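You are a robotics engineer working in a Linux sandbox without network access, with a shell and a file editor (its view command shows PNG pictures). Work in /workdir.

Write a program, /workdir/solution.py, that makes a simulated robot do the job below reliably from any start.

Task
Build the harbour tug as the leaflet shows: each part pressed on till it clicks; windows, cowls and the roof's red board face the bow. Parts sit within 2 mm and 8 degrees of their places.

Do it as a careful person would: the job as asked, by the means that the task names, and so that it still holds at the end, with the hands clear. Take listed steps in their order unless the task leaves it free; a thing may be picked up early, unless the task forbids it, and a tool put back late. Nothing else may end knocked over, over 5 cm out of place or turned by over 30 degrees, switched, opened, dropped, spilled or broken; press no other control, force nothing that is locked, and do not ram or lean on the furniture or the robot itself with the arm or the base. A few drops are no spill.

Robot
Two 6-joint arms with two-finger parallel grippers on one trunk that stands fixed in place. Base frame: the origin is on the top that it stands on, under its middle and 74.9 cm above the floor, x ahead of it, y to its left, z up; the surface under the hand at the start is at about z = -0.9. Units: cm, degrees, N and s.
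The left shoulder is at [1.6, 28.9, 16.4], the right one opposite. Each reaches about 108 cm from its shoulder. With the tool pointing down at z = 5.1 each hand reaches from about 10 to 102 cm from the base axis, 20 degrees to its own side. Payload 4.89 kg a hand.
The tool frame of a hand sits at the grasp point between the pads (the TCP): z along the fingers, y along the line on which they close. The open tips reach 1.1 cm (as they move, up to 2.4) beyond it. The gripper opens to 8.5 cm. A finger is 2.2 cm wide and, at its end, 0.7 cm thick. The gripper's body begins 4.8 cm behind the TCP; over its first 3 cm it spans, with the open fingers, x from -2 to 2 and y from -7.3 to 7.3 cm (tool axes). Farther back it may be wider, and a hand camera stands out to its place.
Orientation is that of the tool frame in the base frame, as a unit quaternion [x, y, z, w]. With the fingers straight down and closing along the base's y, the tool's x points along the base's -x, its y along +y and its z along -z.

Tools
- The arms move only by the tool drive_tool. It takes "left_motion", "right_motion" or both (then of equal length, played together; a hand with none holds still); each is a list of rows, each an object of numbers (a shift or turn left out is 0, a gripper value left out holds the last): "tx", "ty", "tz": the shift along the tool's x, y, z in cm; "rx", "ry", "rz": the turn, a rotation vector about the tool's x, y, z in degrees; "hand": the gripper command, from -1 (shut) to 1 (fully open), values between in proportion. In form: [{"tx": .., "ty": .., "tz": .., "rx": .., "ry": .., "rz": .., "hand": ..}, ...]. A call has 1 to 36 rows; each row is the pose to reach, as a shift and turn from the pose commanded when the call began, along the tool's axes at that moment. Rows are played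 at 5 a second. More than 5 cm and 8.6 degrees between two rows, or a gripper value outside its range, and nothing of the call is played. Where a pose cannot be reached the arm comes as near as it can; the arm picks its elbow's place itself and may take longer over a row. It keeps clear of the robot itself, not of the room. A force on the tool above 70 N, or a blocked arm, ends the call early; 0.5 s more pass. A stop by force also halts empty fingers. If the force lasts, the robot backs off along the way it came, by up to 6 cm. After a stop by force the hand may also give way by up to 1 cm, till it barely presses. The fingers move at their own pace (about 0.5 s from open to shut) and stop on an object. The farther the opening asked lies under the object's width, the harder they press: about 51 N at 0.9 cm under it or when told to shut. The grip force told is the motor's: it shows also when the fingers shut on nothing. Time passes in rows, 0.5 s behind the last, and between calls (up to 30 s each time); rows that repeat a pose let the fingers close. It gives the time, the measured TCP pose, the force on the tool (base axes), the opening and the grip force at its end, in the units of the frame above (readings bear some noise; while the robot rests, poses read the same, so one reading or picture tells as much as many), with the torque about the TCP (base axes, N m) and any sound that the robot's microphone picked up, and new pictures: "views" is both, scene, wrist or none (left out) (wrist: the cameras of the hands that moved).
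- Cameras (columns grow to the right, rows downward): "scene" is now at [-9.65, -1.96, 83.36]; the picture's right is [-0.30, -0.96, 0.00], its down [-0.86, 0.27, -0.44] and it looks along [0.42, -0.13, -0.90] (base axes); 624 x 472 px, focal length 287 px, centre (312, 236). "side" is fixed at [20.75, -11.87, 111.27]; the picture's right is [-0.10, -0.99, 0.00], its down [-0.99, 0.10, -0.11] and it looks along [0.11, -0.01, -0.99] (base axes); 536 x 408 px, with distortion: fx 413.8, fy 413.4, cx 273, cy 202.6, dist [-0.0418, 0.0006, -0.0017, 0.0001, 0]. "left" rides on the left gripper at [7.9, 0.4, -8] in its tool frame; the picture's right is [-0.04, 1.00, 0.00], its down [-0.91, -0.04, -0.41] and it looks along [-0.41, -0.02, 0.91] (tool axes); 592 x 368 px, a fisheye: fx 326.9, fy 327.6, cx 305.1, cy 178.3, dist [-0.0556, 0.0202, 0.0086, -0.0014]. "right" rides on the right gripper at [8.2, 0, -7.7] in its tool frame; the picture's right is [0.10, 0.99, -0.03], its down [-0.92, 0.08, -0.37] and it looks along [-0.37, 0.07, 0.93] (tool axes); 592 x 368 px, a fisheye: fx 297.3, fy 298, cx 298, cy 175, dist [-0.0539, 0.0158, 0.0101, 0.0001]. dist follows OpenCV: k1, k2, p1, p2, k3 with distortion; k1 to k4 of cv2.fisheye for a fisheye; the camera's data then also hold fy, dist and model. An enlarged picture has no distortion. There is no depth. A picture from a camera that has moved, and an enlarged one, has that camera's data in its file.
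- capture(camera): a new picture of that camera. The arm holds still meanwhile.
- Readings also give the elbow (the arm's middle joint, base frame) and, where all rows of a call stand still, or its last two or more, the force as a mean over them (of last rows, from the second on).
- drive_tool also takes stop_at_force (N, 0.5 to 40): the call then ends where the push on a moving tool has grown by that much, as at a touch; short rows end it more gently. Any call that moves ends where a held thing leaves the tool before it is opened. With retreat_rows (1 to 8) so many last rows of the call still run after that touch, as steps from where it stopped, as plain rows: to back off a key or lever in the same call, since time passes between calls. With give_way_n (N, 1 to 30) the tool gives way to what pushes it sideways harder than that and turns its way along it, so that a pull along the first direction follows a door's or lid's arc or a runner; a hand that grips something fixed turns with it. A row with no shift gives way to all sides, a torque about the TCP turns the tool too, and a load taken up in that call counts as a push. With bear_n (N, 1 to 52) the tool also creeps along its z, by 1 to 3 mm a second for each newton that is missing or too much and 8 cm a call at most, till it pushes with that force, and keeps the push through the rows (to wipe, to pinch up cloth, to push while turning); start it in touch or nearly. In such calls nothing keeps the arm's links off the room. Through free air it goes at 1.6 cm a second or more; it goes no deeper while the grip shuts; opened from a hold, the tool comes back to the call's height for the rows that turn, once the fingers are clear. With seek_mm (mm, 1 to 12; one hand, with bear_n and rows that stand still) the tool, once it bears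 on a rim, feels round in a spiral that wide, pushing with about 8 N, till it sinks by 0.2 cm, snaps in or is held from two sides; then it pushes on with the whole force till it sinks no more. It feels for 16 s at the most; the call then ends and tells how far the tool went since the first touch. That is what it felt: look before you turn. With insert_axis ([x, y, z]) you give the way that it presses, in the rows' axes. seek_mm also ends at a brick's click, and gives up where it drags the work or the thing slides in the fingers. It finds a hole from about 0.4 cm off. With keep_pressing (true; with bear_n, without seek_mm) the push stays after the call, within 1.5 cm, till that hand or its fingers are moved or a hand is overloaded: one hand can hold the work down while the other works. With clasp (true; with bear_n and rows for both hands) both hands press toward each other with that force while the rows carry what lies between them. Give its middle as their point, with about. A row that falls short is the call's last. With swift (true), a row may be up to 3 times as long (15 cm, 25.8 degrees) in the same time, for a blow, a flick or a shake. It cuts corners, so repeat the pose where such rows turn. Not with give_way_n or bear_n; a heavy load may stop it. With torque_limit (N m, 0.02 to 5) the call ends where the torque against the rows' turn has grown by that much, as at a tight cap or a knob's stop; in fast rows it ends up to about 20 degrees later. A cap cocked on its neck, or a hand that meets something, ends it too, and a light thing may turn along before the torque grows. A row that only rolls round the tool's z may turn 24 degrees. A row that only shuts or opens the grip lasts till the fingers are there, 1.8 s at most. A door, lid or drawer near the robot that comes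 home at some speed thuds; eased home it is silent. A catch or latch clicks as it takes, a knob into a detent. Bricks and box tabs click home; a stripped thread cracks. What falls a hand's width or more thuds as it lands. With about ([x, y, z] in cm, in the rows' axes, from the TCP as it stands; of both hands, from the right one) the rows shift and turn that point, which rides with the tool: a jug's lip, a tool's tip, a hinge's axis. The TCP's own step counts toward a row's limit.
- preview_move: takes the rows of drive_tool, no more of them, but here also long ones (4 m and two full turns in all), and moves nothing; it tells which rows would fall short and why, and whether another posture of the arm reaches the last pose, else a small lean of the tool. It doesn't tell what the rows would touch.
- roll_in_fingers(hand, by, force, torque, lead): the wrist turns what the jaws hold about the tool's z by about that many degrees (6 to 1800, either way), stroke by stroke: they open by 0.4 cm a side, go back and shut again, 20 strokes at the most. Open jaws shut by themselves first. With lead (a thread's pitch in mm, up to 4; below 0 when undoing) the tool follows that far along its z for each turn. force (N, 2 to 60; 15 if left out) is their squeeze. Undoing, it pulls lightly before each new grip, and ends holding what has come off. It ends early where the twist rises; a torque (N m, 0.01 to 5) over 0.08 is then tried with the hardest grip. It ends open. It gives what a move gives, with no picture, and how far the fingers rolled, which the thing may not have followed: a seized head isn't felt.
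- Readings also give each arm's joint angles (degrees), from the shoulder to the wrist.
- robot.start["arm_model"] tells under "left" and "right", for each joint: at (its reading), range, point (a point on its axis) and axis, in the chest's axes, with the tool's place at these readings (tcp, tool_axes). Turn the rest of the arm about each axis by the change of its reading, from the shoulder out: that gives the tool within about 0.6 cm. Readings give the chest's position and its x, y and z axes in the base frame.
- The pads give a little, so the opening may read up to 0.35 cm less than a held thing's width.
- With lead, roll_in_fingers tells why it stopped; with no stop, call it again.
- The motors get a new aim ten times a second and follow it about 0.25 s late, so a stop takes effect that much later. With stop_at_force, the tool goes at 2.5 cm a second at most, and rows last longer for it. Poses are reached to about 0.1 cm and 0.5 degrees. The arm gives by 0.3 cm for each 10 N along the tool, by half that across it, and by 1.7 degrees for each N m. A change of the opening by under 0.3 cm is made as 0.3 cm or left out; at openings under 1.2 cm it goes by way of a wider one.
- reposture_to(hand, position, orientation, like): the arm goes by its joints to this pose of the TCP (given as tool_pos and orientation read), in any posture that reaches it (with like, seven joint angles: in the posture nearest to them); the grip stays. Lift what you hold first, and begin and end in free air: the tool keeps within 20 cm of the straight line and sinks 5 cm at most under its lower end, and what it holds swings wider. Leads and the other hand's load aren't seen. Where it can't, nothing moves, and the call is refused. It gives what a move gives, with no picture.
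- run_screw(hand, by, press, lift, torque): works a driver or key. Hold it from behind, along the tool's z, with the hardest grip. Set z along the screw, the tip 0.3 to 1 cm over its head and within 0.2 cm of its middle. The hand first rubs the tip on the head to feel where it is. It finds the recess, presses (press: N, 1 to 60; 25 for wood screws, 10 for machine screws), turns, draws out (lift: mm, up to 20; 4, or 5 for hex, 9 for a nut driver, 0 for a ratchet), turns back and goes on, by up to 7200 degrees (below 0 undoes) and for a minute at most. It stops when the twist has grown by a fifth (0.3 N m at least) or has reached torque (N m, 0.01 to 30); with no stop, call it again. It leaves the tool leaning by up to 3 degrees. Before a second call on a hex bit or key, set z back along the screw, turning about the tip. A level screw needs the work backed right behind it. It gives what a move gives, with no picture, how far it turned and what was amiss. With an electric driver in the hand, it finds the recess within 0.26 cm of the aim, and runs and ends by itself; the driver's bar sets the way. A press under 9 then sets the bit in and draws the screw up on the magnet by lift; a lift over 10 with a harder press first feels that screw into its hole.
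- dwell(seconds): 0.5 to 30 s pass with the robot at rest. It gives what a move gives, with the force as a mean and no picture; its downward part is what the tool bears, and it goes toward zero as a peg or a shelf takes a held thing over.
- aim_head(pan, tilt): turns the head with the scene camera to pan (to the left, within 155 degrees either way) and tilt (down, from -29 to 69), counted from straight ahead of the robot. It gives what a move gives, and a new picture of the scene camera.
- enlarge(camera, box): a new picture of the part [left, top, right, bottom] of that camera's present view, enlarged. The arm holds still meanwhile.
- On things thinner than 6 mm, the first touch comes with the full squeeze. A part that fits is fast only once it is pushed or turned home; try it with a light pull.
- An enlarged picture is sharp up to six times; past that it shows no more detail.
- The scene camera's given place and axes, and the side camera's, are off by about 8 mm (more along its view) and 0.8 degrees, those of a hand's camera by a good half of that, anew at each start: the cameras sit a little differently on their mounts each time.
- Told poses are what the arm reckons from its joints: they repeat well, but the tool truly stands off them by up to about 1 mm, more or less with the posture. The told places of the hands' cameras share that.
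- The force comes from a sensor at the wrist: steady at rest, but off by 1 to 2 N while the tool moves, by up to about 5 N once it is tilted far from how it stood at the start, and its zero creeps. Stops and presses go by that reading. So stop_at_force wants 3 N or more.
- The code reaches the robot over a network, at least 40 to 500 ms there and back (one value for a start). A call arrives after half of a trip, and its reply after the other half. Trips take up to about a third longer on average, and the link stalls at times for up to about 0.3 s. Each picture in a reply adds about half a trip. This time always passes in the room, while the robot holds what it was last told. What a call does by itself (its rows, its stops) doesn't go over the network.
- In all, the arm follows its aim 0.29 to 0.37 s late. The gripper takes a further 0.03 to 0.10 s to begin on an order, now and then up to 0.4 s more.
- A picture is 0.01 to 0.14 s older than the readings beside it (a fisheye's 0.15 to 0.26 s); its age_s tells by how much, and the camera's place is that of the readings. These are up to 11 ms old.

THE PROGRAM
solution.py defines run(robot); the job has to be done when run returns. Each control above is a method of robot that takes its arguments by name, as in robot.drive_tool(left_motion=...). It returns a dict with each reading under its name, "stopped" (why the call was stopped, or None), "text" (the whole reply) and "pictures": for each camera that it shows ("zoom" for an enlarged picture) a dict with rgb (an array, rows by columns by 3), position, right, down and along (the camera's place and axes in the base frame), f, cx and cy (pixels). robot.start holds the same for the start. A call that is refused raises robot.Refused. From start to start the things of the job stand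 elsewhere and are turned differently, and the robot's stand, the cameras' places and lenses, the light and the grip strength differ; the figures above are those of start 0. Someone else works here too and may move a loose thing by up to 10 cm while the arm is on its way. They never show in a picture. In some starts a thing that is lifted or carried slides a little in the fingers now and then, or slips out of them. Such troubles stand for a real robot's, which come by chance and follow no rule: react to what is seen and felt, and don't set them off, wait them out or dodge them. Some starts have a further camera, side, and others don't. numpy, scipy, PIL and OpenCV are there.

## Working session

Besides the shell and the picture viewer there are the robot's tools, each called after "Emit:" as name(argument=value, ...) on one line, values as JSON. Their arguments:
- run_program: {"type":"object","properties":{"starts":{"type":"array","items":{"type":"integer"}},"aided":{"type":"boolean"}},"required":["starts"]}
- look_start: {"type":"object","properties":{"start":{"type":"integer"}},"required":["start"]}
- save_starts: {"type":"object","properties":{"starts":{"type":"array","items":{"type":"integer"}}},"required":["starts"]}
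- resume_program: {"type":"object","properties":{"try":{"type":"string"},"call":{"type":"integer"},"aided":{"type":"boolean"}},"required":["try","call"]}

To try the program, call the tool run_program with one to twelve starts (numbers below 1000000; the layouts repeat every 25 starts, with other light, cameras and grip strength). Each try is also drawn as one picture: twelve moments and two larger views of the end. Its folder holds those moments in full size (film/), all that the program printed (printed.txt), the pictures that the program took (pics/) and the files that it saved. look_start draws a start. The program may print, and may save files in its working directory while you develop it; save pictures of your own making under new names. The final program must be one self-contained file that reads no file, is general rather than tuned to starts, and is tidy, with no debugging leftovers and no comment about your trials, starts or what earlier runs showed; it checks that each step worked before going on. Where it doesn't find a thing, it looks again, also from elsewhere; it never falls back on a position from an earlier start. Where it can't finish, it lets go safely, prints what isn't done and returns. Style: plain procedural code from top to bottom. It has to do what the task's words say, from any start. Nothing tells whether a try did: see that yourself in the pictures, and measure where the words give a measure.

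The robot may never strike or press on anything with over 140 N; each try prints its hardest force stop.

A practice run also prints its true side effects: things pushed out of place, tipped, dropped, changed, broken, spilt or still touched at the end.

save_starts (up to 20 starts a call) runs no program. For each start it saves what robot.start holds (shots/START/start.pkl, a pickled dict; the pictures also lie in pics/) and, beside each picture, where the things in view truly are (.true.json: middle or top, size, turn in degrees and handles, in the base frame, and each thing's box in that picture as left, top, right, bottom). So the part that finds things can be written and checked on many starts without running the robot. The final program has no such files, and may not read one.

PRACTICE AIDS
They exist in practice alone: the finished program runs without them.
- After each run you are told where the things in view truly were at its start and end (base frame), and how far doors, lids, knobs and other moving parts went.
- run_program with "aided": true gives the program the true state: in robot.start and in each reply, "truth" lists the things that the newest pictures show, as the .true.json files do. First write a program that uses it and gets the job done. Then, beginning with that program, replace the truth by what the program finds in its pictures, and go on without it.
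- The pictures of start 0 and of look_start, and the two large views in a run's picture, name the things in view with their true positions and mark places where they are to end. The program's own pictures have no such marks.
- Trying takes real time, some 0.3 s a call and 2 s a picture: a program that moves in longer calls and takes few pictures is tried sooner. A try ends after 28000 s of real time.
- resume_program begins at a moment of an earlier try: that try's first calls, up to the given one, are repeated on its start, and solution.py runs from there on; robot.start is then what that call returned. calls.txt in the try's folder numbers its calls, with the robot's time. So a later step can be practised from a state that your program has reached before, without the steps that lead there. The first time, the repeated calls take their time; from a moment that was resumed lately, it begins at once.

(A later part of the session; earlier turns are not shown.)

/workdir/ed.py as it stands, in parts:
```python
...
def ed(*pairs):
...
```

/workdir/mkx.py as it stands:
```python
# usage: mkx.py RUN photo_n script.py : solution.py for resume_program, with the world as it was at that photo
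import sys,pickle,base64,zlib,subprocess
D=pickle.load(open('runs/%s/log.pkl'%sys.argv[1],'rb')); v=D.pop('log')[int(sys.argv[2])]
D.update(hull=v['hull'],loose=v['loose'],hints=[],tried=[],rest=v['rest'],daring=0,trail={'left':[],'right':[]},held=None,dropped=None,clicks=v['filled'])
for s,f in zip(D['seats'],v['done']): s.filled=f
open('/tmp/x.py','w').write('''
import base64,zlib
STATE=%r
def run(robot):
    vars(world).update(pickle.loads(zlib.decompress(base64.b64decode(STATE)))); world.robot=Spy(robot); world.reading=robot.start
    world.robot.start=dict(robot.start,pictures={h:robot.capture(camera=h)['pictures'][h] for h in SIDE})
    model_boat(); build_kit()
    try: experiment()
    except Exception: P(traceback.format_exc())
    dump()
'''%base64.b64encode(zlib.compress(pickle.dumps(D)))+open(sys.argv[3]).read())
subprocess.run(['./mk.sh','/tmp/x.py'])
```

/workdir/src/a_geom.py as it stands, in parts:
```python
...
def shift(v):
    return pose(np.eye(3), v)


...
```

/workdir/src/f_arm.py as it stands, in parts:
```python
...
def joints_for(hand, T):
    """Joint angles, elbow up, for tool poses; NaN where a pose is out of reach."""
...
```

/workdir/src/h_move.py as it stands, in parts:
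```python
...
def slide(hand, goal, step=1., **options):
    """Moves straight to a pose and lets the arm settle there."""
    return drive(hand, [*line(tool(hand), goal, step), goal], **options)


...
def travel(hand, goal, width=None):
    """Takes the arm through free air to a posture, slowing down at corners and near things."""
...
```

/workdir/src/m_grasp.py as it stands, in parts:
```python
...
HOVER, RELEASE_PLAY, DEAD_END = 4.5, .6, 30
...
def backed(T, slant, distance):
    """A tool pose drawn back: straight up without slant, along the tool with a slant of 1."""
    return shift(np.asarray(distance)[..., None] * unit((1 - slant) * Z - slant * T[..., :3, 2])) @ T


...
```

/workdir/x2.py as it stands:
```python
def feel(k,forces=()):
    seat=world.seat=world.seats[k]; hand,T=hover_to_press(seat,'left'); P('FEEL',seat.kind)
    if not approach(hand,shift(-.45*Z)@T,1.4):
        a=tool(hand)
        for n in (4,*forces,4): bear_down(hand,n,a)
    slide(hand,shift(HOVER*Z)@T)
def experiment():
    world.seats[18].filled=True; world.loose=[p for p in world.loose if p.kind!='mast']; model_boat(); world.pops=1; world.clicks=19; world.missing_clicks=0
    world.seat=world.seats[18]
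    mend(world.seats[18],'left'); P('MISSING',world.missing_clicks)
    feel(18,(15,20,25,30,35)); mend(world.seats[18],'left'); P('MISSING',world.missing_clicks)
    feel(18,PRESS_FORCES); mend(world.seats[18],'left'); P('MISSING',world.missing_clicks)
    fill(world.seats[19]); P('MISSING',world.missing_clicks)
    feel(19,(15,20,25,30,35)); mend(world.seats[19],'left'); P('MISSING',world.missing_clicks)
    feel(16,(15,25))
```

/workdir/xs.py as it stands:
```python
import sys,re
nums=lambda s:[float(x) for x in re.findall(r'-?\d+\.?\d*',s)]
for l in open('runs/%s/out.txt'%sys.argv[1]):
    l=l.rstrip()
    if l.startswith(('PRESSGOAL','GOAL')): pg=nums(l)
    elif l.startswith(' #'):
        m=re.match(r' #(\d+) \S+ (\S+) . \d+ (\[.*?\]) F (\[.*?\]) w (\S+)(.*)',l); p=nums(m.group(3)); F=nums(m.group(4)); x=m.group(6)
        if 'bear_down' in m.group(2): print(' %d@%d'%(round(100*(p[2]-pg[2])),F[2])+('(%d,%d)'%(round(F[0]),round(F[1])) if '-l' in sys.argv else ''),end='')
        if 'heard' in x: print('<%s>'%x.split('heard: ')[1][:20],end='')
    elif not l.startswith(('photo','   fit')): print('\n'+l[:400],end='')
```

```bash
cd /workdir && cat src/m_grasp.py src/l_stock.py; cat ed.py; cat sm.py
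```

```text
# ---------------------------------------------------------------- choosing grasps
# A grasp is the tool's pose in the part's frame.

HOVER, RELEASE_PLAY, DEAD_END = 4.5, .6, 30


def grip_faces(model, count, axis):
    """Per width at which the jaws can close along an axis, the points at which they touch the part."""
    faces = {}
    for number in np.argsort(-model.bounds[:count, 1, axis]):
        (colour, corners), planes = model.solids[number], np.split(model.planes, model.first_plane[1:])[number]
        corners = corners[corners[:, axis] > corners[:, axis].max() - .005]
        low, high = corners.min(0), corners.max(0)
        points = np.array(list(product(*(np.linspace(a, b, int(min((b - a) / .07, 24)) + 1) for a, b in zip(low, high)))))
        points = points[(points @ planes[:, :3].T + planes[:, 3]).max(1) < .008]
        span = high[axis] * (1 if axis == 2 else 2)
        if (colour != 'peg' or axis == 2) and np.ptp(points, axis=0).max() > .3 and .54 < span < 6.6:
            width = next((w for w in faces if w - span < .12), span)
            faces[width] = np.vstack([faces.get(width, points[:0]), points])
    return faces


@lru_cache(maxsize=1)
def grasps_for(kind):
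    """All grasps that hold a part well, with their widths, their costs, and how far the open hand has to draw back."""
    model, found = world.kit[kind], []
    for axis in (1, 0, 2) if KIT[kind][2] else (1, 2):
        for (width, contact), pitch in product(grip_faces(model, len(KIT[kind][0]), axis).items(), np.arange(0, 360, 7.5)):
            frame = (turn(Z, 90), np.eye(4), shift(width / 2 * Z) @ turn(X, 90))[axis] @ turn(Y, pitch)
            (u, _, v), (su, sy, sv) = carry(inv(frame), contact).T, carry(inv(frame), model.skin).T
            sides = (u.max() + u.min()) / 2 + np.linspace(-1, 1, 15) * (np.ptp(u) / 2 + .8)
            tips = np.arange(v.min() + .3, v.max() + 1.6, .08)
            aside, behind = np.abs(u - sides[:, None]), tips[:, None] - v
            hold = 0
            for margin in (.45, .05, .22):
                across, along = aside < PAD_HALF - margin, (behind > margin) & (behind < PAD_LENGTH - 1)
                n, mu, mv, square = ((across * w) @ along.T for w in (1., u, v, u * u + v * v))
                mu, mv, square = np.array([mu, mv, square]) / np.maximum(n, 1)
                hold += (n > 1) * (.3 + np.sqrt(np.clip(square - mu * mu - mv * mv, 0, .5))) / 3
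            aside, behind, wide = np.abs(su - sides[:, None]), tips[:, None] - sv, np.abs(sy) > width / 2 + .05
            blocked = sum(np.float32((aside < a) & which) @ np.float32(behind > b).T for a, b, which in
                          ((PAD_HALF + .12, -.12, wide), (2.3, PAD_LENGTH - .4, wide), (2.6, 6.6, True), (11, 9, True)))
            i, j = np.nonzero((n > 2) & (blocked == 0))
            G = frame @ shift(np.c_[sides[i], 0 * i, tips[j] - tip_reach(width)])
            lever = apart(carry(frame, np.c_[mu[i, j], 0 * i, mv[i, j]]), 0)
            cost = -3 * hold[i, j] + .3 * lever + .25 * np.abs(mu[i, j] - sides[i]) + .03 * (tips[j] - v.min())
            cost += .03 * width + 2 * (width < 1.12) + 2 * (axis == 2)
            found += [(G @ turn(Z, flip), 0 * cost + width, cost, np.minimum(tips[j] - sv.min(), HOVER) + .7) for flip in (0, 180)]
    return Record(**dict(zip(('pose', 'width', 'cost', 'depth'), map(np.concatenate, zip(*found)))))


def like_poses(kind, T):
    """The poses in which a part looks and fits just as it does in this one."""
    symmetry = KIT[kind][2]
    if symmetry:
        return T @ turn(Z, np.arange(0, 360, 360 / symmetry))
    rolls = np.arange(0, 360, 15) if abs(T[2, 2]) > .85 else np.array([0, -10, 10, -22, 22])
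    return T @ turn(Z, np.degrees(np.arctan2(T[2, 1], T[2, 0])) + rolls)


def tip_drop(up, width):
    """How far the lowest corner of the fingers lies under the grasp point; up is given in the tool's axes."""
    return PAD_HALF * np.abs(up[..., 0]) + (width / 2 + .78) * np.abs(up[..., 1]) - tip_reach(width) * up[..., 2]


def lean_costs(kind, places, floors):
    """For each place and each grasp, the cost of the hand's lean; endless where it would go through the floor."""
    grasps = grasps_for(kind)
    up = np.einsum('vi,nij->vnj', np.float32(places[:, 2]), np.float32(grasps.pose))
    clear = (up[..., 3] - tip_drop(up, np.float32(grasps.width)) > np.reshape(floors, (-1, 1)) + .07) & (up[..., 2] < -.15)
    clear &= up[..., 3] + 10.4 * up[..., 0] - 7 * up[..., 2] > world.board[2, 3]
    return np.where(clear, 2 * np.square(1 + up[..., 2]) + .8 * np.abs(up[..., 0]) + 2 * np.abs(up[..., 1]), np.inf)


def backed(T, slant, distance):
    """A tool pose drawn back: straight up without slant, along the tool with a slant of 1."""
    return shift(np.asarray(distance)[..., None] * unit((1 - slant) * Z - slant * T[..., :3, 2])) @ T


def stance_costs(hand, kind, places, grasps, play, slants, fixed):
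    """The cost of holding a part at each place with the grasp given for it, coming and going at the given slants."""
    T = places @ grasps.pose
    widths, depths = np.broadcast_to(grasps.width, len(T)), np.broadcast_to(grasps.depth, len(T))
    q = joints_for(hand, T)
    limits = np.minimum(q - JOINT_RANGE[:, 0], JOINT_RANGE[:, 1] - q).min(1)
    costs = np.maximum(1 - limits / 15, 0) + ((q[:, 4] - 90) / 75) ** 4 + np.maximum(1 - q[:, 2] / 50, 0)
    costs += sum(1.5 * np.exp(-np.square((T - U) / (.5, .5, .5, 3)).sum((1, 2))) for other, U in world.tried if other == hand)
    costs = np.where(limits > 2, costs, np.inf)
    ways = [T] + [backed(T, slant, share * (depths if slant else HOVER)) for share in (1, .3) for slant in slants]
    room = .7 if places[0, 2, 3] > world.hull[2, 3] - .5 else .35
    for width, way in product(np.unique(widths), ways):
        k = np.flatnonzero((widths == width) & np.isfinite(costs))
        if len(k):
            along = joints_for(hand, way[k])
            load = np.concatenate([finger_boxes(width, width + play), grown(PALM, .3)])
            gaps = clearance(hand, along, load, fixed, room)
            own = box_gaps(inv(places[k]) @ way[k], finger_boxes(width + play, width + play), part_boxes(kind), .1)
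            free = (gaps > .06) & (own > .05) & (np.abs(along - q[k]).max(1) < 30)
            costs[k] += np.where(free, 2 * np.square(room - gaps), np.inf)
    return costs


def try_stances(hand, kind, places, costs, play, slants, fixed, count):
    """Adds the stance's cost to a choice of the cheaper pairs of place and grasp, and rules out all the others."""
    place, grasp = np.nonzero(np.isfinite(costs))
    rank = np.argsort(np.argsort(costs[place, grasp]))
    k = np.argsort((rank + 30) * RANDOM.random(len(rank)))[:4 * count]
    tried = np.full_like(costs, np.inf)
    if len(k):
        k = k[np.isfinite(joints_for(hand, places[place[k]] @ grasps_for(kind).pose[grasp[k]])[:, 0])][:count]
    if len(k):
        place, grasp = place[k], grasp[k]
        chosen = Record(**{name: values[grasp] for name, values in vars(grasps_for(kind)).items()})
        tried[place, grasp] = costs[place, grasp] + stance_costs(hand, kind, places[place], chosen, play, slants, fixed)
    return tried


def plan_transfer(part, targets, floor, target_costs=0, askew=False):
    """The best way to take a loose part to one of the target poses in one grasp, if there is any.

    With askew, the jaws need not be square to the part, and turn it as they close.
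    """
    kind, grasps, fixed = part.kind, grasps_for(part.kind), obstacles(part)
    sources = like_poses(kind, part.pose)[:1 if KIT[kind][2] else None]
    rounds = (1.2, 0, 600), (.55, 0, 2000), (.55, .75, 2000)
    if askew:
        leans = [turn(turn(Z, bearing)[:3, 0], 13) for bearing in range(0, 360, 60)] + [np.eye(4)]
        sources = shift(part.middle) @ np.concatenate(turn(Z, [[0], [-20], [20]]) @ np.array(leans)) @ shift(-part.middle) @ sources[0]
        rounds = (1.8, 0, 2500), (1.8, .75, 2500)
    taking = lean_costs(kind, sources, carry(part.pose, world.kit[kind].corners)[:, 2].min())
    putting = lean_costs(kind, targets, floor) + np.float32(np.reshape(target_costs, (-1, 1)))
    least = putting.min(0)
    taking += grasps.cost + least
    putting -= np.where(np.isfinite(least), least, 0)
    for play, slant, count in rounds:
        plans = []
        for hand in SIDE:
            take = try_stances(hand, kind, sources, taking, play, [slant], fixed, count)
            put = try_stances(hand, kind, targets, putting + take.min(0), RELEASE_PLAY, [0, 1], fixed, count)
            target, k = np.unravel_index(put.argmin(), put.shape)
            if np.isfinite(put.min()):
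                plans.append(Record(hand=hand, source=sources[take[:, k].argmin()], target=targets[target], play=play, slant=slant,
                                    grasp=grasps.pose[k], width=grasps.width[k], depth=grasps.depth[k],
                                    cost=put.min() + .03 * max(5 - SIDE[hand] * part.middle[1], 0)))
        if plans:
            return min(plans, key=lambda plan: plan.cost)
    return None


def seat_poses(seat):
    return like_poses(seat.kind, world.hull @ seat.pose)


def plan_fitting(part, seat):
    return plan_transfer(part, seat_poses(seat), (world.hull @ seat.pose)[2, 3])


def free_spots(kind, near, without):
    """Level places with room around them, the best first."""
    spots = carry(world.bench, np.array(list(product(range(-16, 20, 2), range(-40, 41, 2), [0.]))))
    ring = carry(turn(Z, np.arange(0, 360, 45)), (world.kit[kind].radius + 1) * X[None])
    floors = floor_height((spots + ring).reshape(-1, 3)).reshape(8, -1)
    spots[:, 2] = floors[0]
    fixed = obstacles(without)
    fixed = fixed[(carry(fixed, CORNERS)[..., 2].max(1) > carry(world.board, CORNERS)[:, 2].max() + .05)]
    room = point_gaps(spots + .5 * Z, np.concatenate([fixed, PLATES, TRUNK])).min(1) - world.kit[kind].radius
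    merit = np.where((np.ptp(floors, axis=0) < .01) & (room > 1), np.minimum(room, 7) - .05 * apart(spots, near), -np.inf)
    best = []
    while len(best) < 4 and np.isfinite(merit.max()):
        best.append(spots[merit.argmax()])
        merit[apart(spots, best[-1]) < 12] = -np.inf
    return best


def onward_costs(part, places, floor, seat):
    """For each place, the cost of taking the part from there to its seat."""
    kind, fixed, targets = part.kind, obstacles(part), seat_poses(seat)
    taking = lean_costs(kind, places[:1], floor) + grasps_for(kind).cost
    putting = lean_costs(kind, targets, (world.hull @ seat.pose)[2, 3]) + np.float32(taking)
    costs = []
    for hand in SIDE:
        put = try_stances(hand, kind, targets, putting, RELEASE_PLAY, [0, 1], fixed, 300).min(0)
        costs.append(try_stances(hand, kind, places, np.tile(put, (len(places), 1)), 1.2, [0], fixed, 300).min(1))
    return np.min(costs, axis=0)


def plan_detour(part, seat, askew):
    """A way to lay a part down elsewhere, so that it can be grasped anew for its seat."""
    model, plans, yaws = world.kit[part.kind], [], turn(Z, np.arange(0, 360, 45))
    rests = [like_poses(part.kind, rest)[0] for rest in model.rests if rest[2, 2] > -.5]
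    bottom = np.r_[part.middle[:2], carry(part.pose, model.corners)[:, 2].min()]
    rests.append(shift(Z - bottom) @ like_poses(part.kind, part.pose)[0])
    doubts = .5 * spot(np.array(rests), model.middle)[:, 2:]
    doubts[-1] += 3
    for point in free_spots(part.kind, part.middle, part):
        places = shift(point) @ yaws @ np.array(rests)[:, None]
        costs = np.minimum([onward_costs(part, turns, point[2], seat) for turns in places], DEAD_END) + doubts
        plans += filter(None, [plan_transfer(part, shift(.15 * Z) @ np.concatenate(places), point[2], costs, askew)])
        if plans and plans[-1].cost < DEAD_END / 2:
            break
    return min(plans, key=lambda plan: plan.cost, default=None)


def list_seats():
    """The leaflet's places in the hull's frame, in the order of building."""
    seats, bases = [], {'hull': None}
    for kind, base, offset in sum(LEAFLET, []):
        under = bases[base].pose if bases[base] else np.eye(4)
        seats.append(Record(kind=kind, pose=under @ shift(np.multiply(offset, world.scale)), filled=False))
        bases[kind] = seats[-1]
    return seats


def overlap(a, b):
    return any(point_gaps(p.middle, q.pose @ part_boxes(q.kind)).min() < .35 for p, q in ((a, b), (b, a)))


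def forget(part):
    world.loose = [other for other in world.loose if other is not part]
    world.hints = [other for other in world.hints if other is not part]


def is_surplus(part):
    """Whether there are enough better sightings of its kind."""
    better = sum(other.kind == part.kind and other.belief > part.belief for other in world.loose)
    return better >= sum(seat.kind == part.kind and not seat.filled for seat in world.seats)


def is_explained(hint):
    """Whether a hint lies on a part that is known well."""
    return any(point_gaps(hint.middle, part.pose @ part_boxes(part.kind)).min() < .8 for part in world.loose if part.belief > .45)


def review(views, target, radius):
    """Brings the list of loose parts up to date around a target. What several views show counts as checked."""
    for view in views:
        read_colours(view)
    world.loose = [part for part in world.loose if judge(part.kind, part.pose, 1, views).votes > -.25
                   and (len(views) == 1 or apart(part.middle, target) > radius)]
    for part in world.loose:
        if part.checked or len(views) > 1:
            claim(part, views)
    found, hints = recognise(views, target, radius + 1)
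    world.hints = [hint for hint in world.hints if apart(hint.middle, target) > min(radius, 12)] + hints * (len(views) == 1)
    for new in found:
        new.checked = len(views) > 1 and apart(new.middle, target) < radius
        rivals = [part for part in world.loose if overlap(part, new)]
        if all((new.checked, new.merit) > (part.checked, part.merit) for part in rivals):
            world.loose = [part for part in world.loose if not overlap(part, new)] + [new]
    world.loose = [part for part in world.loose if part.belief > .33 or not is_surplus(part)]


def survey(tilt):
    """Looks over the whole bench, tile by tile."""
    tiles = []
    for row, y in enumerate(range(-46, 47, 23)):
        for x in (-20, 3, 26)[::(-1) ** row]:
            target = spot(world.bench, (x, y, -DECK_HEIGHT))
            if abs(target[1]) > BASE_Y - 10:
                target[0] = max(target[0], BASE_X + 17)
            hand = nearer_hand(target)
            view = look(hand, target, 17.5, 44, tilt) or look(OTHER[hand], target, 17.5, 44, tilt)
            tiles += [(view, target)] if view else []
    if 'board' not in world.room:
        map_bench([view for view, _ in tiles])
    while tiles:
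        view, target = tiles.pop()
        review([view], target, 22)


def scan(point):
    """Looks over the bench around a point, from high above."""
    hand = nearer_hand(point)
    view = look(hand, point, 15, 38) or look(OTHER[hand], point, 15, 38)
    if view:
        review([view], point, 18)


def turn_windows(hand, part, views):
    """Looks at the wheelhouse from more sides until it is plain where its windows are."""
    for tilt in (37, 45, 45, 37):
        views += filter(None, [look(hand, part.middle, 6, 21, tilt, views[-3:])])
        match = window_match(part.pose, views)
        if np.diff(np.sort(match))[-1] > .7:
            break
    part.pose = part.pose @ turn(Z, 90 * match.argmax())


def inspect(part, least_support):
    """Looks closely, from two sides, at the place where a part is believed to lie, and gives the parts seen there."""
    views, size = [], world.kit[part.kind].radius
    for hand, tilt in product(sorted(SIDE, key=lambda hand: hand != nearer_hand(part.middle)), (25, 30)):
        if len(views) < 2:
            views += filter(None, [look(hand, part.middle, size + 3.5, 18 + size, tilt, views)])
    if len(views) < 2:
        forget(part)
        return []
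    review(views, part.middle, 3)
    found = [new for new in world.loose if apart(new.middle, part.middle) < 3 and new.support > least_support]
    for new in found:
        if new.kind == 'wheelhouse':
            turn_windows(views[-1].hand, new, views)
    return found


def locate(seat):
    """A loose part for a seat, just inspected. Where there is none, it looks around, and then over the whole bench."""
    home = spot(world.hull @ seat.pose, world.kit[seat.kind].middle)
    for tilt in (25, 13, 37, None):
        world.hints.append(Record(kind=seat.kind, middle=home, votes=.4))
        for least_support in np.linspace(.58, .48, 7):
            known = [part for part in world.loose if part.kind == seat.kind]
            parts = (known or [part for part in world.loose if not part.checked and is_surplus(part)]
                     or [hint for hint in world.hints if hint.kind == seat.kind and not is_explained(hint)])
            if not parts:
                break
            part = max(parts, key=lambda part: min(part.belief, .4) - apart(part.middle, home) / 1000 if known else part.votes)
            found = [new for new in inspect(part, least_support) if new.kind == seat.kind]
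            if found:
                return min(found, key=lambda new: apart(new.middle, part.middle))
            if known:
                scan(part.middle)
        if tilt:
            survey(tilt)
    raise GiveUp(f'the {seat.kind} is not to be found')


def sub(f,*pairs):
    import glob
    f=(glob.glob('src/'+f+'_*.py') or [f])[0]; s=open(f).read()
    for a,b in zip(pairs[::2],pairs[1::2]):
        if isinstance(a,tuple): i=s.index(a[0]); a=s[i:s.index(a[1],i) if a[1] else None]
        assert s.count(a)==1,(f,s.count(a),a); s=s.replace(a,b)
    open(f,'w').write(s)
def ed(*pairs):
    import glob
    S={f:open(f).read() for f in glob.glob('src/*.py')}
    for a,b in zip(pairs[::2],pairs[1::2]):
        k=a[0] if isinstance(a,tuple) else a; F=[f for f in S for _ in range(S[f].count(k))]
        assert len(F)==1,(F,a); s=S[F[0]]; i=s.index(k)
        j=i+len(k) if k is a else s.index(a[1],i) if a[1] else len(s)
        S[F[0]]=s[:i]+b+s[j:]
    for f in S: open(f,'w').write(S[f])
import sys,re,numpy as np
def nums(s): return [float(x) for x in re.findall(r'-?\d+\.?\d*',s)]
def summarize(d,only=None):
    L=open(d+'/out.txt').read().split('\n'); cur=''; goal=None; pg=None; out=[]
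    for l in L:
        if l.startswith('=====SEAT'): out.append(cur); cur=l.split('SEAT')[1].split(' cpu')[0].replace('call ','#')+':'
        elif l.startswith('PLAN'):
            m=re.search(r'([lr] \d+/\d+v? c\S+)',l); cur+=' [%s%s]'%('D ' if 'detour' in l else '',m.group(1) if m else 'none')
        elif l.startswith('GOAL'): goal=nums(l)
        elif l.startswith('PRESSGOAL'): pg=nums(l); cur+=' |P'
        elif l.startswith('!! TROUBLE'): cur+=' !!'+l[11:]
        elif l.startswith('   fit') and '-f' in sys.argv:
            n=nums(l.split('sup')[1]); cur+=' %s%d(%s)'%(l.split()[1][0]+l.split()[2][0],100*n[0],','.join('%d'%round(100*x) for x in n[1:4]))
        elif l.startswith('HULL'): cur+=' TRACK'+l[4:]
        elif l.startswith('PARK') and cur: cur+=' PARK'
        elif l.startswith('TOUCH'): n=nums(l); cur+=' h%d'%round(100*n[0])+'(%d,%d)'%(round(100*(n[3]+n[1]-goal[0])),round(100*(n[4]+n[2]-goal[1])))*(abs(n[3]-goal[0])+abs(n[4]-goal[1])>.03 and n[0]<.42)
        elif l.startswith(' #'):
            m=re.match(r' #(\d+) \S+ (\S+) . \d+ (\[.*?\]) F (\[.*?\]) w (\S+)(.*)',l); st=m.group(2); p=nums(m.group(3)); F=nums(m.group(4)); x=m.group(6)
            if 0: pass
            elif 'bear_down<press' in st: cur+=' %d@%d'%(round(100*(p[2]-pg[2])),F[2])
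            elif st.startswith('approach<pick') and 'FORCE' in x: cur+=' touch'
            elif 'stopped' in x and 'FORCE' not in x: cur+=' {#%s %s %s}'%(m.group(1),st,x[:150])
            if 'heard' in x: cur+='*'+('' if 'snap' in x else x.split('heard')[1][:20])
    out.append(cur); return out
if __name__=='__main__':
    for d in sys.argv[1:]:
        if d[0]!='-':
            print(d)
            for l in summarize(d):
                if '-t' not in sys.argv or '!!' in l or '{' in l or 'TRACK' in l: print(l[:1200])
```

```bash
cd /workdir && cat > /tmp/e.py <<'EOF'
import sys; sys.path.insert(0,'.')
from ed import ed
ed("joints_for(hand, shift(up * Z) @ T), load, fixed, .4) for up in (.4, 2.5, HOVER)], 0)","joints_for(hand, backed(T, 1, up)), load, fixed, .4) for up in (.5, 2.5, HOVER)], 0)",
"travel(hand, joints_for(hand, shift(3 * Z) @ T), width)","travel(hand, joints_for(hand, backed(T, 1, 3)), width)",
"""    slide(hand, shift(HOVER * Z) @ T)
    return height""","""    slide(hand, backed(T, 1, HOVER))
    return height""")
EOF
python /tmp/e.py && cat t37.py | head -30; python mkx.py 024_start100 161 x2.py
```

```text
from lib import *
V=loadrun('runs/024_start100'); build_kit(); goto(V[-2])
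for s in world.seats: s.filled=True
world.loose=[]; seat=world.seats[16]; home=world.hull@seat.pose; model=world.kit['roof']
top=model.skin[np.abs(model.skin)[:,:2].max(1)<1,2].max()*Z; print(top)
for width in(2.3,2.6,3):
  for lean in(20,30,40):
    T=home@shift(top)@turn(Y,lean)@shift(-PAD_HALF*X)@shift(tip_reach(width)*Z)@turn(Z,[0,180])@DOWN
    print(width,lean,[[clearance(h,joints_for(h,shift(u*Z)@T),hand_boxes(width,width),obstacles(),.4).round(2).tolist() for u in(.4,2.5,4.5)] for h in SIDE])
```

Emit:
resume_program(try="024_start100", call=758)

```text
start 100: the program ran to its end; ended at 2314 s after 433 calls; force stops 0; side effects: tug mast is still touched; picture: runs/030_start100/film.png
truly, at the start (base frame, cm): deckhouse middle [45.8, -10.0, 1.6], turned 90.0 degrees; towing winch middle [44.0, 1.2, 1.5], turned -19.0 degrees; engine hatch middle [44.8, -21.5, 0.9], turned -90.0 degrees; lifeboat middle [16.0, 23.3, 0.2], turned -96.0 degrees; anchor windlass middle [41.8, -44.5, 0.9], turned 127.0 degrees; wheelhouse middle [18.6, -52.6, 0.7], turned 163.0 degrees; wheelhouse roof middle [48.1, -38.4, 0.8], turned 2.0 degrees; signal mast middle [55.9, 19.3, -0.4], turned 80.0 degrees; roof beacon middle [30.5, -48.5, 0.7], turned -158.0 degrees; smokestack middle [43.8, 30.2, 1.4], turned -85.0 degrees; smokestack crown middle [31.6, 28.2, 0.6], turned 159.0 degrees; bollard middle [20.8, 32.7, -0.2], turned -64.0 degrees; bollard middle [27.5, 20.8, 0.7], turned -72.0 degrees; bollard middle [49.8, -33.4, 0.7], turned -179.0 degrees; life raft middle [33.8, 19.6, 0.7], turned 85.0 degrees; life raft middle [25.1, -48.7, 0.7], turned 45.0 degrees
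truly, at the end (base frame, cm): deckhouse middle [31.4, -12.2, 6.0], turned -89.0 degrees; towing winch middle [31.3, -2.2, 5.6], turned -89.0 degrees; engine hatch middle [31.3, 2.2, 5.0], turned 91.0 degrees; lifeboat middle [31.3, 2.2, 6.5], turned 91.0 degrees; anchor windlass middle [31.5, -22.5, 5.3], turned -90.0 degrees; wheelhouse middle [31.5, -16.7, 8.9], turned -89.0 degrees; wheelhouse roof middle [31.5, -16.6, 10.8], turned -89.0 degrees; signal mast middle [31.5, -15.0, 15.1], turned 88.0 degrees; roof beacon middle [31.5, -18.1, 12.2], turned -24.0 degrees; smokestack middle [31.4, -11.0, 9.3], turned 105.0 degrees; smokestack crown middle [31.4, -10.9, 11.7], turned 171.0 degrees; bollard middle [29.4, 6.1, 5.2], turned -147.0 degrees; bollard middle [33.1, 6.2, 5.2], turned -51.0 degrees; bollard middle [31.5, -26.0, 5.2], turned -10.0 degrees; life raft middle [35.8, -7.8, 5.3], turned 91.0 degrees; life raft middle [26.9, -7.9, 5.3], turned -89.0 degrees
```

```bash
cd /workdir; ls runs | tail -3; python xs.py 030_start100
```

```text
028_start100
029_start100
030_start100

PRESS crown 2@6 1@14 0@21 0@25 -1@30 -1@34 -2@41 -3@50 2@6
EASE crown
PLAN fit crown [ 31.27 -10.93  11.33] up [ 0. -0.  1.] r 0/0 c-1.1 play 1.2 slant 0.0 w 3.15 from [ 31.27 -10.93  13.7 ] to [ 31.27 -10.93  13.7 ]
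PRESS crown 12@4 8@15 2@19 -4@25 -4@29 -4@36 -5@40 -6@51 -1@7
PRESS roof 0@4 -1@13 -2@20 -2@26 -3@31 -3@36 -4@40 -6@50 -1@7
EASE roof
PLAN fit roof [ 31.31 -16.64  10.35] up [ 0. -0.  1.] r 0/0 c-1.2 play 1.2 slant 0.0 w 5.09 from [ 31.33 -18.54  12.16] to [ 31.33 -18.54  12.16]
PRESS roof 7@5 1@15 1@20 -1@24 -1@30 0@34 -1@42 -4@49 0@6
PRESS crown 1@3 -1@14 -2@19 -2@24 -2@31 -1@35<snap> 1@7
MISSING 0
FEEL mast 1@4 -1@14 -3@20 -3@24 -5@29 -7@35 -2@6
MISSING 0
FEEL mast 0@3 -3@13 -5@20 -5@24 -4@30 -5@35 -6@41<pop> -7@49 -1@8
PRESS crown 1@6 0@15 -1@19 -2@26 -2@30 -2@35<snap> 1@6
MISSING 0
=====SEAT 19 beacon call 120 cpu 7
INSPECT beacon [ 30.32 -48.49   0.55] -> [('beacon', array([ 30.33, -48.55,   0.63]), np.float64(0.82), 0.7)]
PLAN fit beacon [ 30.33 -48.55   0.63] up [-0.99 -0.14  0.01] r 14/75 c2.7 play 1.2 slant 0.0 w 1.40 from [ 30.24 -49.42   2.66] to [ 32.91 -19.36  12.62] 17@3 19@0
TOUCH 0.17 [ 0.01 -0.04] [ 32.97 -19.44] 16@5 14@15 12@20 4@23<snap> 5@5
MISSING 0
FEEL beacon -1@6 -2@14 -2@19 -3@26<pop> -3@30 -4@35 -2@5
PRESS crown 0@4 -1@14 -2@19 -2@26 -3@31 -3@35 -4@39 -7@51 -2@6
EASE crown
PLAN fit crown [ 31.27 -10.93  11.33] up [ 0. -0.  1.] r 0/0 c-1.1 play 1.2 slant 0.0 w 3.15 from [ 31.27 -10.93  13.62] to [ 31.27 -10.93  13.62]
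PRESS crown 11@5 9@13 -3@18 -3@25 -4@30 -4@34 -5@41 -6@50 -2@7
PRESS roof
HULL [ 0.11 -0.08] 0.08 0@5 -1@15 -2@19 -2@24 -3@29 -3@35 -4@39 -5@51 0@5
EASE roof
PLAN fit roof [ 31.44 -16.73  10.35] up [ 0. -0.  1.] r 7/7v c-1.2 play 1.2 slant 0.0 w 5.09 from [ 31.45 -18.46  12.2 ] to [ 31.45 -18.46  12.2 ]
PRESS roof 6@5 3@13 2@20 0@25 0@30 -1@35 -2@41 -4@51 6@7
PRESS crown 13@4 10@14 -2@19 -2@26 -3@29 -3@34 -4@41 -5@49 -1@7
EASE crown
PLAN fit crown [ 31.39 -11.01  11.33] up [ 0. -0.  1.] r 0/0 c-1.1 play 1.2 slant 0.0 w 3.15 from [ 31.36 -10.79  13.62] to [ 31.36 -10.79  13.62]
PRESS crown 11@6 9@13 -2@19 -2@26 -3@30 -3@35 -4@41 -4@50 0@6
PRESS beacon -1@5 -2@15 -2@19 -3@25 -3@30 -3@34 -3@40 -4@50 -2@8
EASE beacon
PLAN fit beacon [ 31.45 -18.19  11.73] up [ 0. -0.  1.] r 0/0 c-0.5 play 1.2 slant 0.0 w 1.40 from [ 31.51 -18.64  13.31] to [ 31.51 -18.64  13.31]
PRESS beacon 14@3 1@13 0@19 -1@24 -2@30 -2@34 -3@40 -3@51 3@8
PRESS crown 9@5 8@14 5@19 -2@25 -3@30 -4@34 -4@41 -5@50 -1@6
EASE crown
PLAN fit crown [ 31.39 -11.01  11.33] up [ 0. -0.  1.] l 0/0 c-0.6 play 1.2 slant 0.0 w 3.15 from [ 31.39 -11.01  13.7 ] to [ 31.39 -11.01  13.7 ]
PRESS crown 13@6 11@13 0@17 0@25 -1@30 -1@34 -2@40 -3@51 1@8
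PRESS roof -2@6 -3@15 -4@20 -4@25 -4@30 -5@35 -6@40 -7@51 -2@5
EASE roof
PLAN fit roof [ 31.44 -16.73  10.35] up [ 0. -0.  1.] l 0/0 c-0.6 play 1.2 slant 0.0 w 5.09 from [ 31.46 -18.63  12.24] to [ 31.46 -18.63  12.24]
PRESS roof 5@5 2@14 2@19 0@24 0@30 -1@35 -2@39 -3@50 7@7
PRESS crown 10@5 8@12 -2@18 -2@25 -3@29 -3@34 -4@41 -5@50 0@6
EASE crown
PLAN fit crown [ 31.39 -11.01  11.33] up [ 0. -0.  1.] l 0/0 c-0.6 play 1.2 slant 0.0 w 3.15 from [ 31.39 -11.01  13.62] to [ 31.39 -11.01  13.62]
PRESS crown 11@5 9@13 -4@18 -5@24 -5@28 -6@35 -5@40<snap> -1@7
MISSING 0
FEEL roof -1@5 -2@15 -3@25 0@3<pop>
```

```bash
cd /workdir && python xs.py 030_start100 -l | grep -v '^PLAN' | cut -c1-220; echo; tail -5 runs/030_start100/out.txt | cut -c1-250; echo; python xs.py 029_start100 -l | grep -v '^PLAN' | cut -c1-220
```

```text
PRESS crown 2@6(0,-1) 1@14(0,-2) 0@21(-2,0) 0@25(0,0) -1@30(0,0) -1@34(0,1) -2@41(-2,3) -3@50(-3,2) 2@6(-1,0)
EASE crown
PRESS crown 12@4(-2,-1) 8@15(-1,-2) 2@19(-2,-1) -4@25(-2,3) -4@29(-3,1) -4@36(-4,2) -5@40(-5,3) -6@51(-4,5) -1@7(-4,0)
PRESS roof 0@4(0,-2) -1@13(1,0) -2@20(0,-1) -2@26(-1,0) -3@31(-1,1) -3@36(-1,2) -4@40(0,0) -6@50(0,2) -1@7(-1,-3)
EASE roof
PRESS roof 7@5(0,-1) 1@15(0,-3) 1@20(0,-2) -1@24(-1,-4) -1@30(1,-4) 0@34(0,-6) -1@42(-1,-4) -4@49(-1,-4) 0@6(-1,-7)
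PRESS crown 1@3(1,-1) -1@14(-1,-1) -2@19(-2,-1) -2@24(-2,1) -2@31(-4,2) -1@35(-2,2)<snap> 1@7(-2,0)
MISSING 0
FEEL mast 1@4(-1,-2) -1@14(-1,-1) -3@20(-1,-1) -3@24(-1,-1) -5@29(0,0) -7@35(-1,0) -2@6(-2,0)
MISSING 0
FEEL mast 0@3(-1,-1) -3@13(-1,-1) -5@20(-2,0) -5@24(-1,0) -4@30(-1,1) -5@35(-1,-1) -6@41(-2,0)<pop> -7@49(-1,0) -1@8(-1,0)
PRESS crown 1@6(-2,0) 0@15(-1,2) -1@19(-2,0) -2@26(-3,2) -2@30(-4,2) -2@35(-4,4)<snap> 1@6(-1,0)
MISSING 0
=====SEAT 19 beacon call 120 cpu 7
INSPECT beacon [ 30.32 -48.49   0.55] -> [('beacon', array([ 30.33, -48.55,   0.63]), np.float64(0.82), 0.7)]
TOUCH 0.17 [ 0.01 -0.04] [ 32.97 -19.44] 16@5(0,0) 14@15(0,-1) 12@20(-1,0) 4@23(-2,0)<snap> 5@5(-1,0)
MISSING 0
FEEL beacon -1@6(-1,0) -2@14(-2,2) -2@19(-1,0) -3@26(-2,2)<pop> -3@30(-2,2) -4@35(-2,0) -2@5(-2,-2)
PRESS crown 0@4(-1,0) -1@14(-1,-2) -2@19(-1,-1) -2@26(-2,0) -3@31(-3,2) -3@35(-4,2) -4@39(-2,3) -7@51(-4,2) -2@6(-1,0)
EASE crown
PRESS crown 11@5(-1,0) 9@13(0,-1) -3@18(-1,2) -3@25(-2,3) -4@30(-3,2) -4@34(-1,4) -5@41(-2,3) -6@50(-3,5) -2@7(-1,3)
PRESS roof
HULL [ 0.11 -0.08] 0.08 0@5(0,0) -1@15(-1,2) -2@19(1,0) -2@24(0,1) -3@29(0,2) -3@35(0,3) -4@39(-1,2) -5@51(0,4) 0@5(-1,-2)
EASE roof
PRESS roof 6@5(0,-2) 3@13(1,-4) 2@20(0,-3) 0@25(-1,-4) 0@30(-1,-3) -1@35(-1,-2) -2@41(0,-4) -4@51(-1,-2) 6@7(-2,-6)
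PRESS crown 13@4(-1,-1) 10@14(-1,-2) -2@19(-2,0) -2@26(-2,1) -3@29(-1,0) -3@34(-1,2) -4@41(-2,3) -5@49(-2,1) -1@7(1,0)
EASE crown
PRESS crown 11@6(-1,-1) 9@13(-1,-2) -2@19(-1,2) -2@26(-2,4) -3@30(-3,4) -3@35(-3,6) -4@41(-2,3) -4@50(-3,5) 0@6(-1,2)
PRESS beacon -1@5(0,0) -2@15(1,-2) -2@19(0,-1) -3@25(-1,0) -3@30(-2,1) -3@34(-2,2) -3@40(-1,4) -4@50(-3,3) -2@8(-1,0)
EASE beacon
PRESS beacon 14@3(1,-3) 1@13(0,-2) 0@19(0,-4) -1@24(1,-6) -2@30(0,-5) -2@34(-1,-4) -3@40(0,-6) -3@51(-1,-4) 3@8(1,-6)
PRESS crown 9@5(0,-1) 8@14(0,-2) 5@19(0,1) -2@25(1,-1) -3@30(1,2) -4@34(0,1) -4@41(-1,2) -5@50(-3,4) -1@6(0,2)
EASE crown
PRESS crown 13@6(-1,-1) 11@13(0,-1) 0@17(0,1) 0@25(1,2) -1@30(0,3) -1@34(0,1) -2@40(1,2) -3@51(2,3) 1@8(2,2)
PRESS roof -2@6(1,0) -3@15(-1,0) -4@20(1,-1) -4@25(1,0) -4@30(0,2) -5@35(0,3) -6@40(2,3) -7@51(1,3) -2@5(0,-3)
EASE roof
PRESS roof 5@5(2,-3) 2@14(2,-5) 2@19(1,-4) 0@24(1,-3) 0@30(0,-2) -1@35(0,-1) -2@39(0,-2) -3@50(-1,-1) 7@7(0,-5)
PRESS crown 10@5(0,-2) 8@12(0,-1) -2@18(-1,0) -2@25(-2,4) -3@29(-2,2) -3@34(-3,6) -4@41(-4,4) -5@50(-6,6) 0@6(-3,3)
EASE crown
PRESS crown 11@5(0,-1) 9@13(0,1) -4@18(0,-1) -5@24(1,2) -5@28(2,0) -6@35(2,1) -5@40(0,2)<snap> -1@7(4,2)
MISSING 0
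FEEL roof -1@5(1,0) -2@15(2,1) -3@25(1,1) 0@3(1,0)<pop>

 #427 2308.1 bear_down<feel<experiment l 3 [31.52, -17.12, 13.23] F [1.1, -0.2, 5.8] w 2.48
 #428 2309.4 bear_down<feel<experiment l 3 [31.5, -17.13, 13.22] F [2.4, 1.3, 15.4] w 2.48
 #429 2310.7 bear_down<feel<experiment l 3 [31.51, -17.12, 13.21] F [1.4, 0.7, 25.5] w 2.52
 #430 2312.0 bear_down<feel<experiment l 3 [31.52, -17.12, 13.24] F [1.0, -0.5, 3.7] w 2.48
 #431 2313.8 slide<feel<experiment l 6 [31.41, -16.96, 17.52] F [1.3, -2.1, -3.7] w 2.48 heard: pop


--- round 0
FEEL cowl 0 3@4(-1,0) 1@9(-2,-2) 0@15(-2,2) 0@19(-1,2) 0@24(-1,3) -1@30(-3,2) 3@5(-1,-1)
FEEL crown 0 -2@4(-1,-1) -3@14(-1,-2) -4@19(-2,-1) -4@24(-2,0) -5@30(-3,2) -5@35(-4,3) -6@40(-2,3) -7@51(-4,2) -2@7(-1,0)
FEEL crown 0.1 -1@4(-1,-1) -4@40(-6,2)<snap> 0@7(-4,1)
HULL [ 0.09 -0.02] -0.07
=====SEAT 19 beacon call 33 cpu 4
INSPECT beacon [ 30.32 -48.49   0.55] -> [('beacon', array([ 30.32, -48.51,   0.64]), np.float64(0.85), 0.79)]
!! TROUBLE drive the beacon slipped out of the fingers
SCAN [ 33.98 -29.92   0.  ] [] HINTS []
INSPECT beacon [ 31.41 -18.12  11.73] -> []
SURVEY 1 [('beaco', 26, -67, 54)]
INSPECT beacon [ 25.67 -66.85  -0.33] -> [('beacon', array([ 25.67, -66.63,  -0.24]), np.float64(0.76), 0.88)]
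INSPECT beacon [ 25.55 -48.04   0.78] -> [('beacon', array([ 26.09, -47.9 ,   0.66]), np.float64(0.91), 0.73)]
INSPECT beacon [ 25.56 -48.14   0.77] -> [('beacon', array([ 25.43, -48.14,   0.65]), np.float64(0.81), 0.77)]
TOUCH 0.57 [ 0.01 -0.09] [ 31.56 -19.77] 67@5(0,2) 68@0(1,2)
TOUCH 0.67 [0.03 0.06] [ 31.55 -19.72] 22@3(3,1) 24@-1(4,1)
TOUCH 0.22 [ 0.01 -0.09] [ 31.53 -19.8 ] 16@5(-1,0) 13@15(0,0) 12@21(-1,0) 2@24(-2,-1)<snap> 5@5(1,-3)
FEEL beacon 0 0@6(-1,0) 0@13(0,-2) -1@20(-1,-1) -2@26(-2,1)<pop> -1@5(-1,0)
--- round 1
FEEL crown 0.1 1@6(-2,0) -1@25(-2,0) -2@28(-3,-2) -2@28(-3,-2) -2@28(-2,1) -2@28(-3,1) -1@26(-2,1) -2@27(-1,0) -2@28(-3,4) -2@28(-3,1) 1@3(-1,0)
FEEL crown 0.1 1@5(-2,0) -3@41(-5,0) -3@45(-4,1) -3@46(-4,1) -3@43(-3,3) -3@45(-4,1) -3@43(-3,0) -3@43(-1,0) -3@43(-3,0) -3@43(-3,0) 1@6(-2,-3)
FEEL crown 0.1 0@4(-1,0) -4@39(-3,3)<snap> 1@6(-2,0)
HULL [ 0.03 -0.04] 0.08
FEEL beacon 0 0@3(0,0) 0@13(0,-1) -1@19(-1,0) -2@26(-2,1)<pop> 0@5(-1,0)
--- round 2
FEEL cowl 0 6@5(-1,0) 5@10(0,0) 3@15(0,-2) 3@20(-1,-1) 2@25(-2,0) 2@30(-3,2) 6@4(-1,0)
FEEL crown 0 0@5(-2,-2) -1@14(-1,-2) -2@19(-2,0) -2@26(-3,1) -3@30(-3,2) -4@34(-2,2) -4@41(-3,3) -5@50(-4,2) 0@6(-1,0)
FEEL crown 0.1 -1@4(-1,-1) -5@39(-5,0) -5@43(-3,0) -5@43(-3,0) -5@44(-3,3) -5@44(-5,4) -5@46(-3,1) -5@46(-3,0) -5@46(-3,4) -5@46(-5,4) -1@6(-1,0)
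FEEL crown 0.1 0@5(-2,-3) -4@41(-6,1) -4@44(-6,2) -4@45(-4,1) -4@46(-4,5)<snap> 0@6(-1,0)
HULL [ 0.03 -0.03] -0.06
FEEL beacon 0 1@5(-1,-1) 0@15(0,-1) 0@18(-1,-1) 0@24(-1,0)<pop> 1@5(-1,-3)
--- round 3
FEEL crown 0.1 -2@5(1,-1) -5@27(-3,1) -5@28(-2,1) -5@28(-2,1) -5@27(-2,1) -5@27(-2,1) -5@27(-2,1) -5@28(-2,1) -5@27(-2,1) -5@28(-2,1) -2@6(-1,0)
FEEL crown 0.1 -1@4(-1,0) -4@42(-5,5)<snap> 0@6(-1,0)
HULL [-0.   -0.02] 0.06
FEEL beacon 0 0@5(-1,0) -1@14(0,-1) -1@19(-1,-1)<pop> 0@5(-1,0)
--- round 4
FEEL cowl 0 3@5(-1,0) 2@10(0,0) 2@14(-1,-2) 1@19(-1,-1) 1@24(-2,0) 0@29(0,1) 3@3(-1,0)
FEEL crown 0 2@5(2,-2) 1@16(1,-2) 0@20(0,-1) 0@25(-1,0) -1@29(1,0) -1@34(0,1) -2@41(-1,3) -5@50(-2,5) -1@8(0,1)
FEEL crown 0.1 0@4(0,-1) -4@39(-4,0) -4@44(-4,1) -4@44(-2,0) -4@43(-2,0) -4@44(-5,1) -4@43(-2,0) -4@43(0,0) -4@43(-2,0) -4@44(-2,0) 0@6(-1,-1)
FEEL crown 0.1 -1@8(-1,0) -4@40(-4,1) -4@45(-5,1) -4@45(-3,0) -4@45(-2,3) -4@43(-5,4) -4@43(-2,0) -4@45(-2,0) -4@45(-2,3) -4@45(-2,3) -1@5(0,-1)
FEEL crown 0.1 0@6(-1,0) -3@41(-5,4) -3@45(-3,0) -3@45(-3,0) -3@45(-2,3) -3@45(-2,4) -3@45(-3,1) -3@45(-2,1) -3@45(-3,4) -3@45(-2,4) 1@6(-1,0)
STUCK
--- round 5
FEEL crown 0.1 0@4(0,-1) -2@25(-2,0) -3@28(-2,-2) -3@28(-2,0) -3@27(-2,0) -3@28(-2,0) -3@28(-2,0) -3@28(-2,1) -3@28(-2,3) -3@27(-4,4) 0@4(0,-1)
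FEEL crown 0.1 0@5(1,0) -4@41(-5,2) -4@42(-3,1) -4@45(-3,2) -4@45(-3,5) -4@46(-6,6) -4@45(-6,3) -4@45(-3,2) -4@45(-3,5) -4@46(-6,6) 0@6(-1,1)
FEEL crown 0.1 -1@5(0,0) -4@41(-4,5)<snap> 0@6(-3,1)
HULL [ 0.11 -0.09] 0.0
FEEL beacon 0 -1@5(0,0) -1@14(1,1) -2@19(0,0)<pop> -2@5(0,0)
--- round 6
FEEL cowl 0 4@5(-1,1) 3@10(1,1) 3@14(0,-1) 2@20(-1,0) 3@24(-2,1) 3@29(0,2) 6@6(0,0)
FEEL crown 0 0@5(0,0) -1@14(0,1) -3@21(-1,0) -3@25(-2,1) -3@30(-2,2) -3@35(-3,3)<snap> 1@5(-1,-1)
HULL [-0.   -0.03] 0.1
FEEL beacon 0 1@5(0,0) 1@13(0,-2) 0@20(0,-1) -1@26(-1,1)<pop> 0@5(-1,0)
--- round 7
FEEL crown 0.1 -1@5(0,0) -4@27(-2,1) -3@27(-2,-2) -4@27(-2,1) -4@27(-2,1) -4@29(-3,1) -4@27(-2,1) -4@29(-3,2) -4@27(-2,1) -4@27(-2,1) -1@5(0,-1)
FEEL crown 0.1 0@5(0,0) -4@40(-4,1) -4@45(-5,2) -4@44(-2,1) -4@45(-2,4) -4@45(-4,2) -4@44(-2,1) -4@44(-2,1) -4@45(-2,4) -4@45(-2,4) 0@5(0,0)
FEEL crown 0.1 -1@5(0,0) -4@40(-4,0) -4@45(-5,2) -4@45(-2,1) -4@45(-2,3) -4@46(-4,4) -4@45(-5,2) -4@45(-2,1) -4@45(-2,3) -4@43(-4,4) 0@6(-3,0)
FEEL crown 0.1 1@5(2,-1) -3@40(-4,1) -3@45(-2,1) -3@45(-2,1) -3@45(-2,4) -3@45(-5,2) -3@43(-4,1) -3@43(-2,0) -3@45(-2,4) -3@45(-2,3) 1@6(0,0)
STUCK
```

```bash
cd /workdir && python sm.py runs/024_start100 | cut -c1-400; grep -h 'heard' runs/024_start100/out.txt | sed 's/.*heard/heard/' | sort | uniq -c
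```

```text
runs/024_start100

 0 bollard #80: [l 12/75 c2.3] h13 |P 12@5 2@13* 2@3
 1 bollard #104: [none] [D l 22/3 c4.0] [l 48/37v c1.0] h12 |P 12@5 0@12* 1@3
 2 bollard #146: [r 34/52 c1.1] h25 |P 12@6 11@13 1@22* 2@6
 3 life raft #175: [l 53/37v c0.2] h18 |P 14@4 12@13 6@22 -4@31* 1@5
 4 life raft #202: [r 44/45v c0.8] h13 |P 19@3 15@13 0@21* 3@6
 5 windlass #232: [r 56/44v c1.8] !!pick_up something is in the way of grasping the windlass [r 56/45v c3.8] !!pick_up something is in the way of grasping the windlass [r 49/52v c6.1] h11 |P 16@3 13@13 0@22* 2@3
 6 hatch #282: [r 0/0 c-2.2] h6 |P 12@3 10@15 9@22 1@33* 3@6
 7 winch #310: [l 0/0 c-2.2] h13 |P 15@4 12@13 8@23 -1@31* 2@4
 8 lifeboat #338: [l 30/30 c-1.0] !!pick_up the lifeboat is no longer where it was [l 45/44 c-0.3] !!aim_at the arm has no free way [l 1/0 c-1.9] h30 |P 12@4 9@13 6@23 -5@34* -1@4
 9 deckhouse #402: [r 0/0 c-2.8] h13 |P 13@3 11@14 1@22* 3@3
 10 cowl #430: [l 60/29v c1.4] h12 |P 16@3 12@14 1@22* 5@4
 11 cowl #463: [none] [D l 32/6 c1.4] [l 45/44 c1.8] h13 |P 15@3 5@14 0@22* 3@4
 12 red light #505: [r 28/60v c1.6] h11 |P 15@2 9@15 1@21* 4@6
 13 green light #532: [none] [D r 23/23v c2.3] !!pick_up the arm has no free way [none] [D r 38/38 c2.4] [r 58/29v c1.2] h16 |P 17@3 13@13 1@22* 3@6
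 14 wheelhouse #584: [r 30/30 c0.3] {#601 slide<pick_up<fill  stopped in row 9 (right hand): the held thing left the tool; the commanded pose is now the measured one} !!drive the wheelhouse slipped out of the fingers [r 30/30v c0.5] !!pick_up the arm has no free way [r 30/30 c1.1] h15 |P 16@3 13@15 2@22* 3@3
 15 smokestack #645: [l 51/37v c-0.6] h12 |P 11@5 10@15 8@23 -2@31* 0@4
 16 roof #672: [r 1/0 c-2.2] h9 |P 16@5 14@15 6@21* 7@5
 17 crown #699: [l 0/0 c-0.6] h14*: pop |P 24@4 21@15 19@23 -4@28* -1@4
 18 mast #729: [l 50/45v c1.7] h11 |P 13@4 10@14 6@24 -7@32* -8@40* -4@6*: pop |P 4@2 1@15 0@22 -2@32 -2@39 -3@52 2@8 [r 22/22 c-0.2] !!pick_up the mast holds on its peg |P 13@5 13@5
 19 beacon #797: [r 14/75 c2.7] h25 |P 24@5 15@13 3@22* 12@7
      2 heard: pop
     19 heard: snap
      1 heard: snap, pop
      1 heard: snap, snap
```

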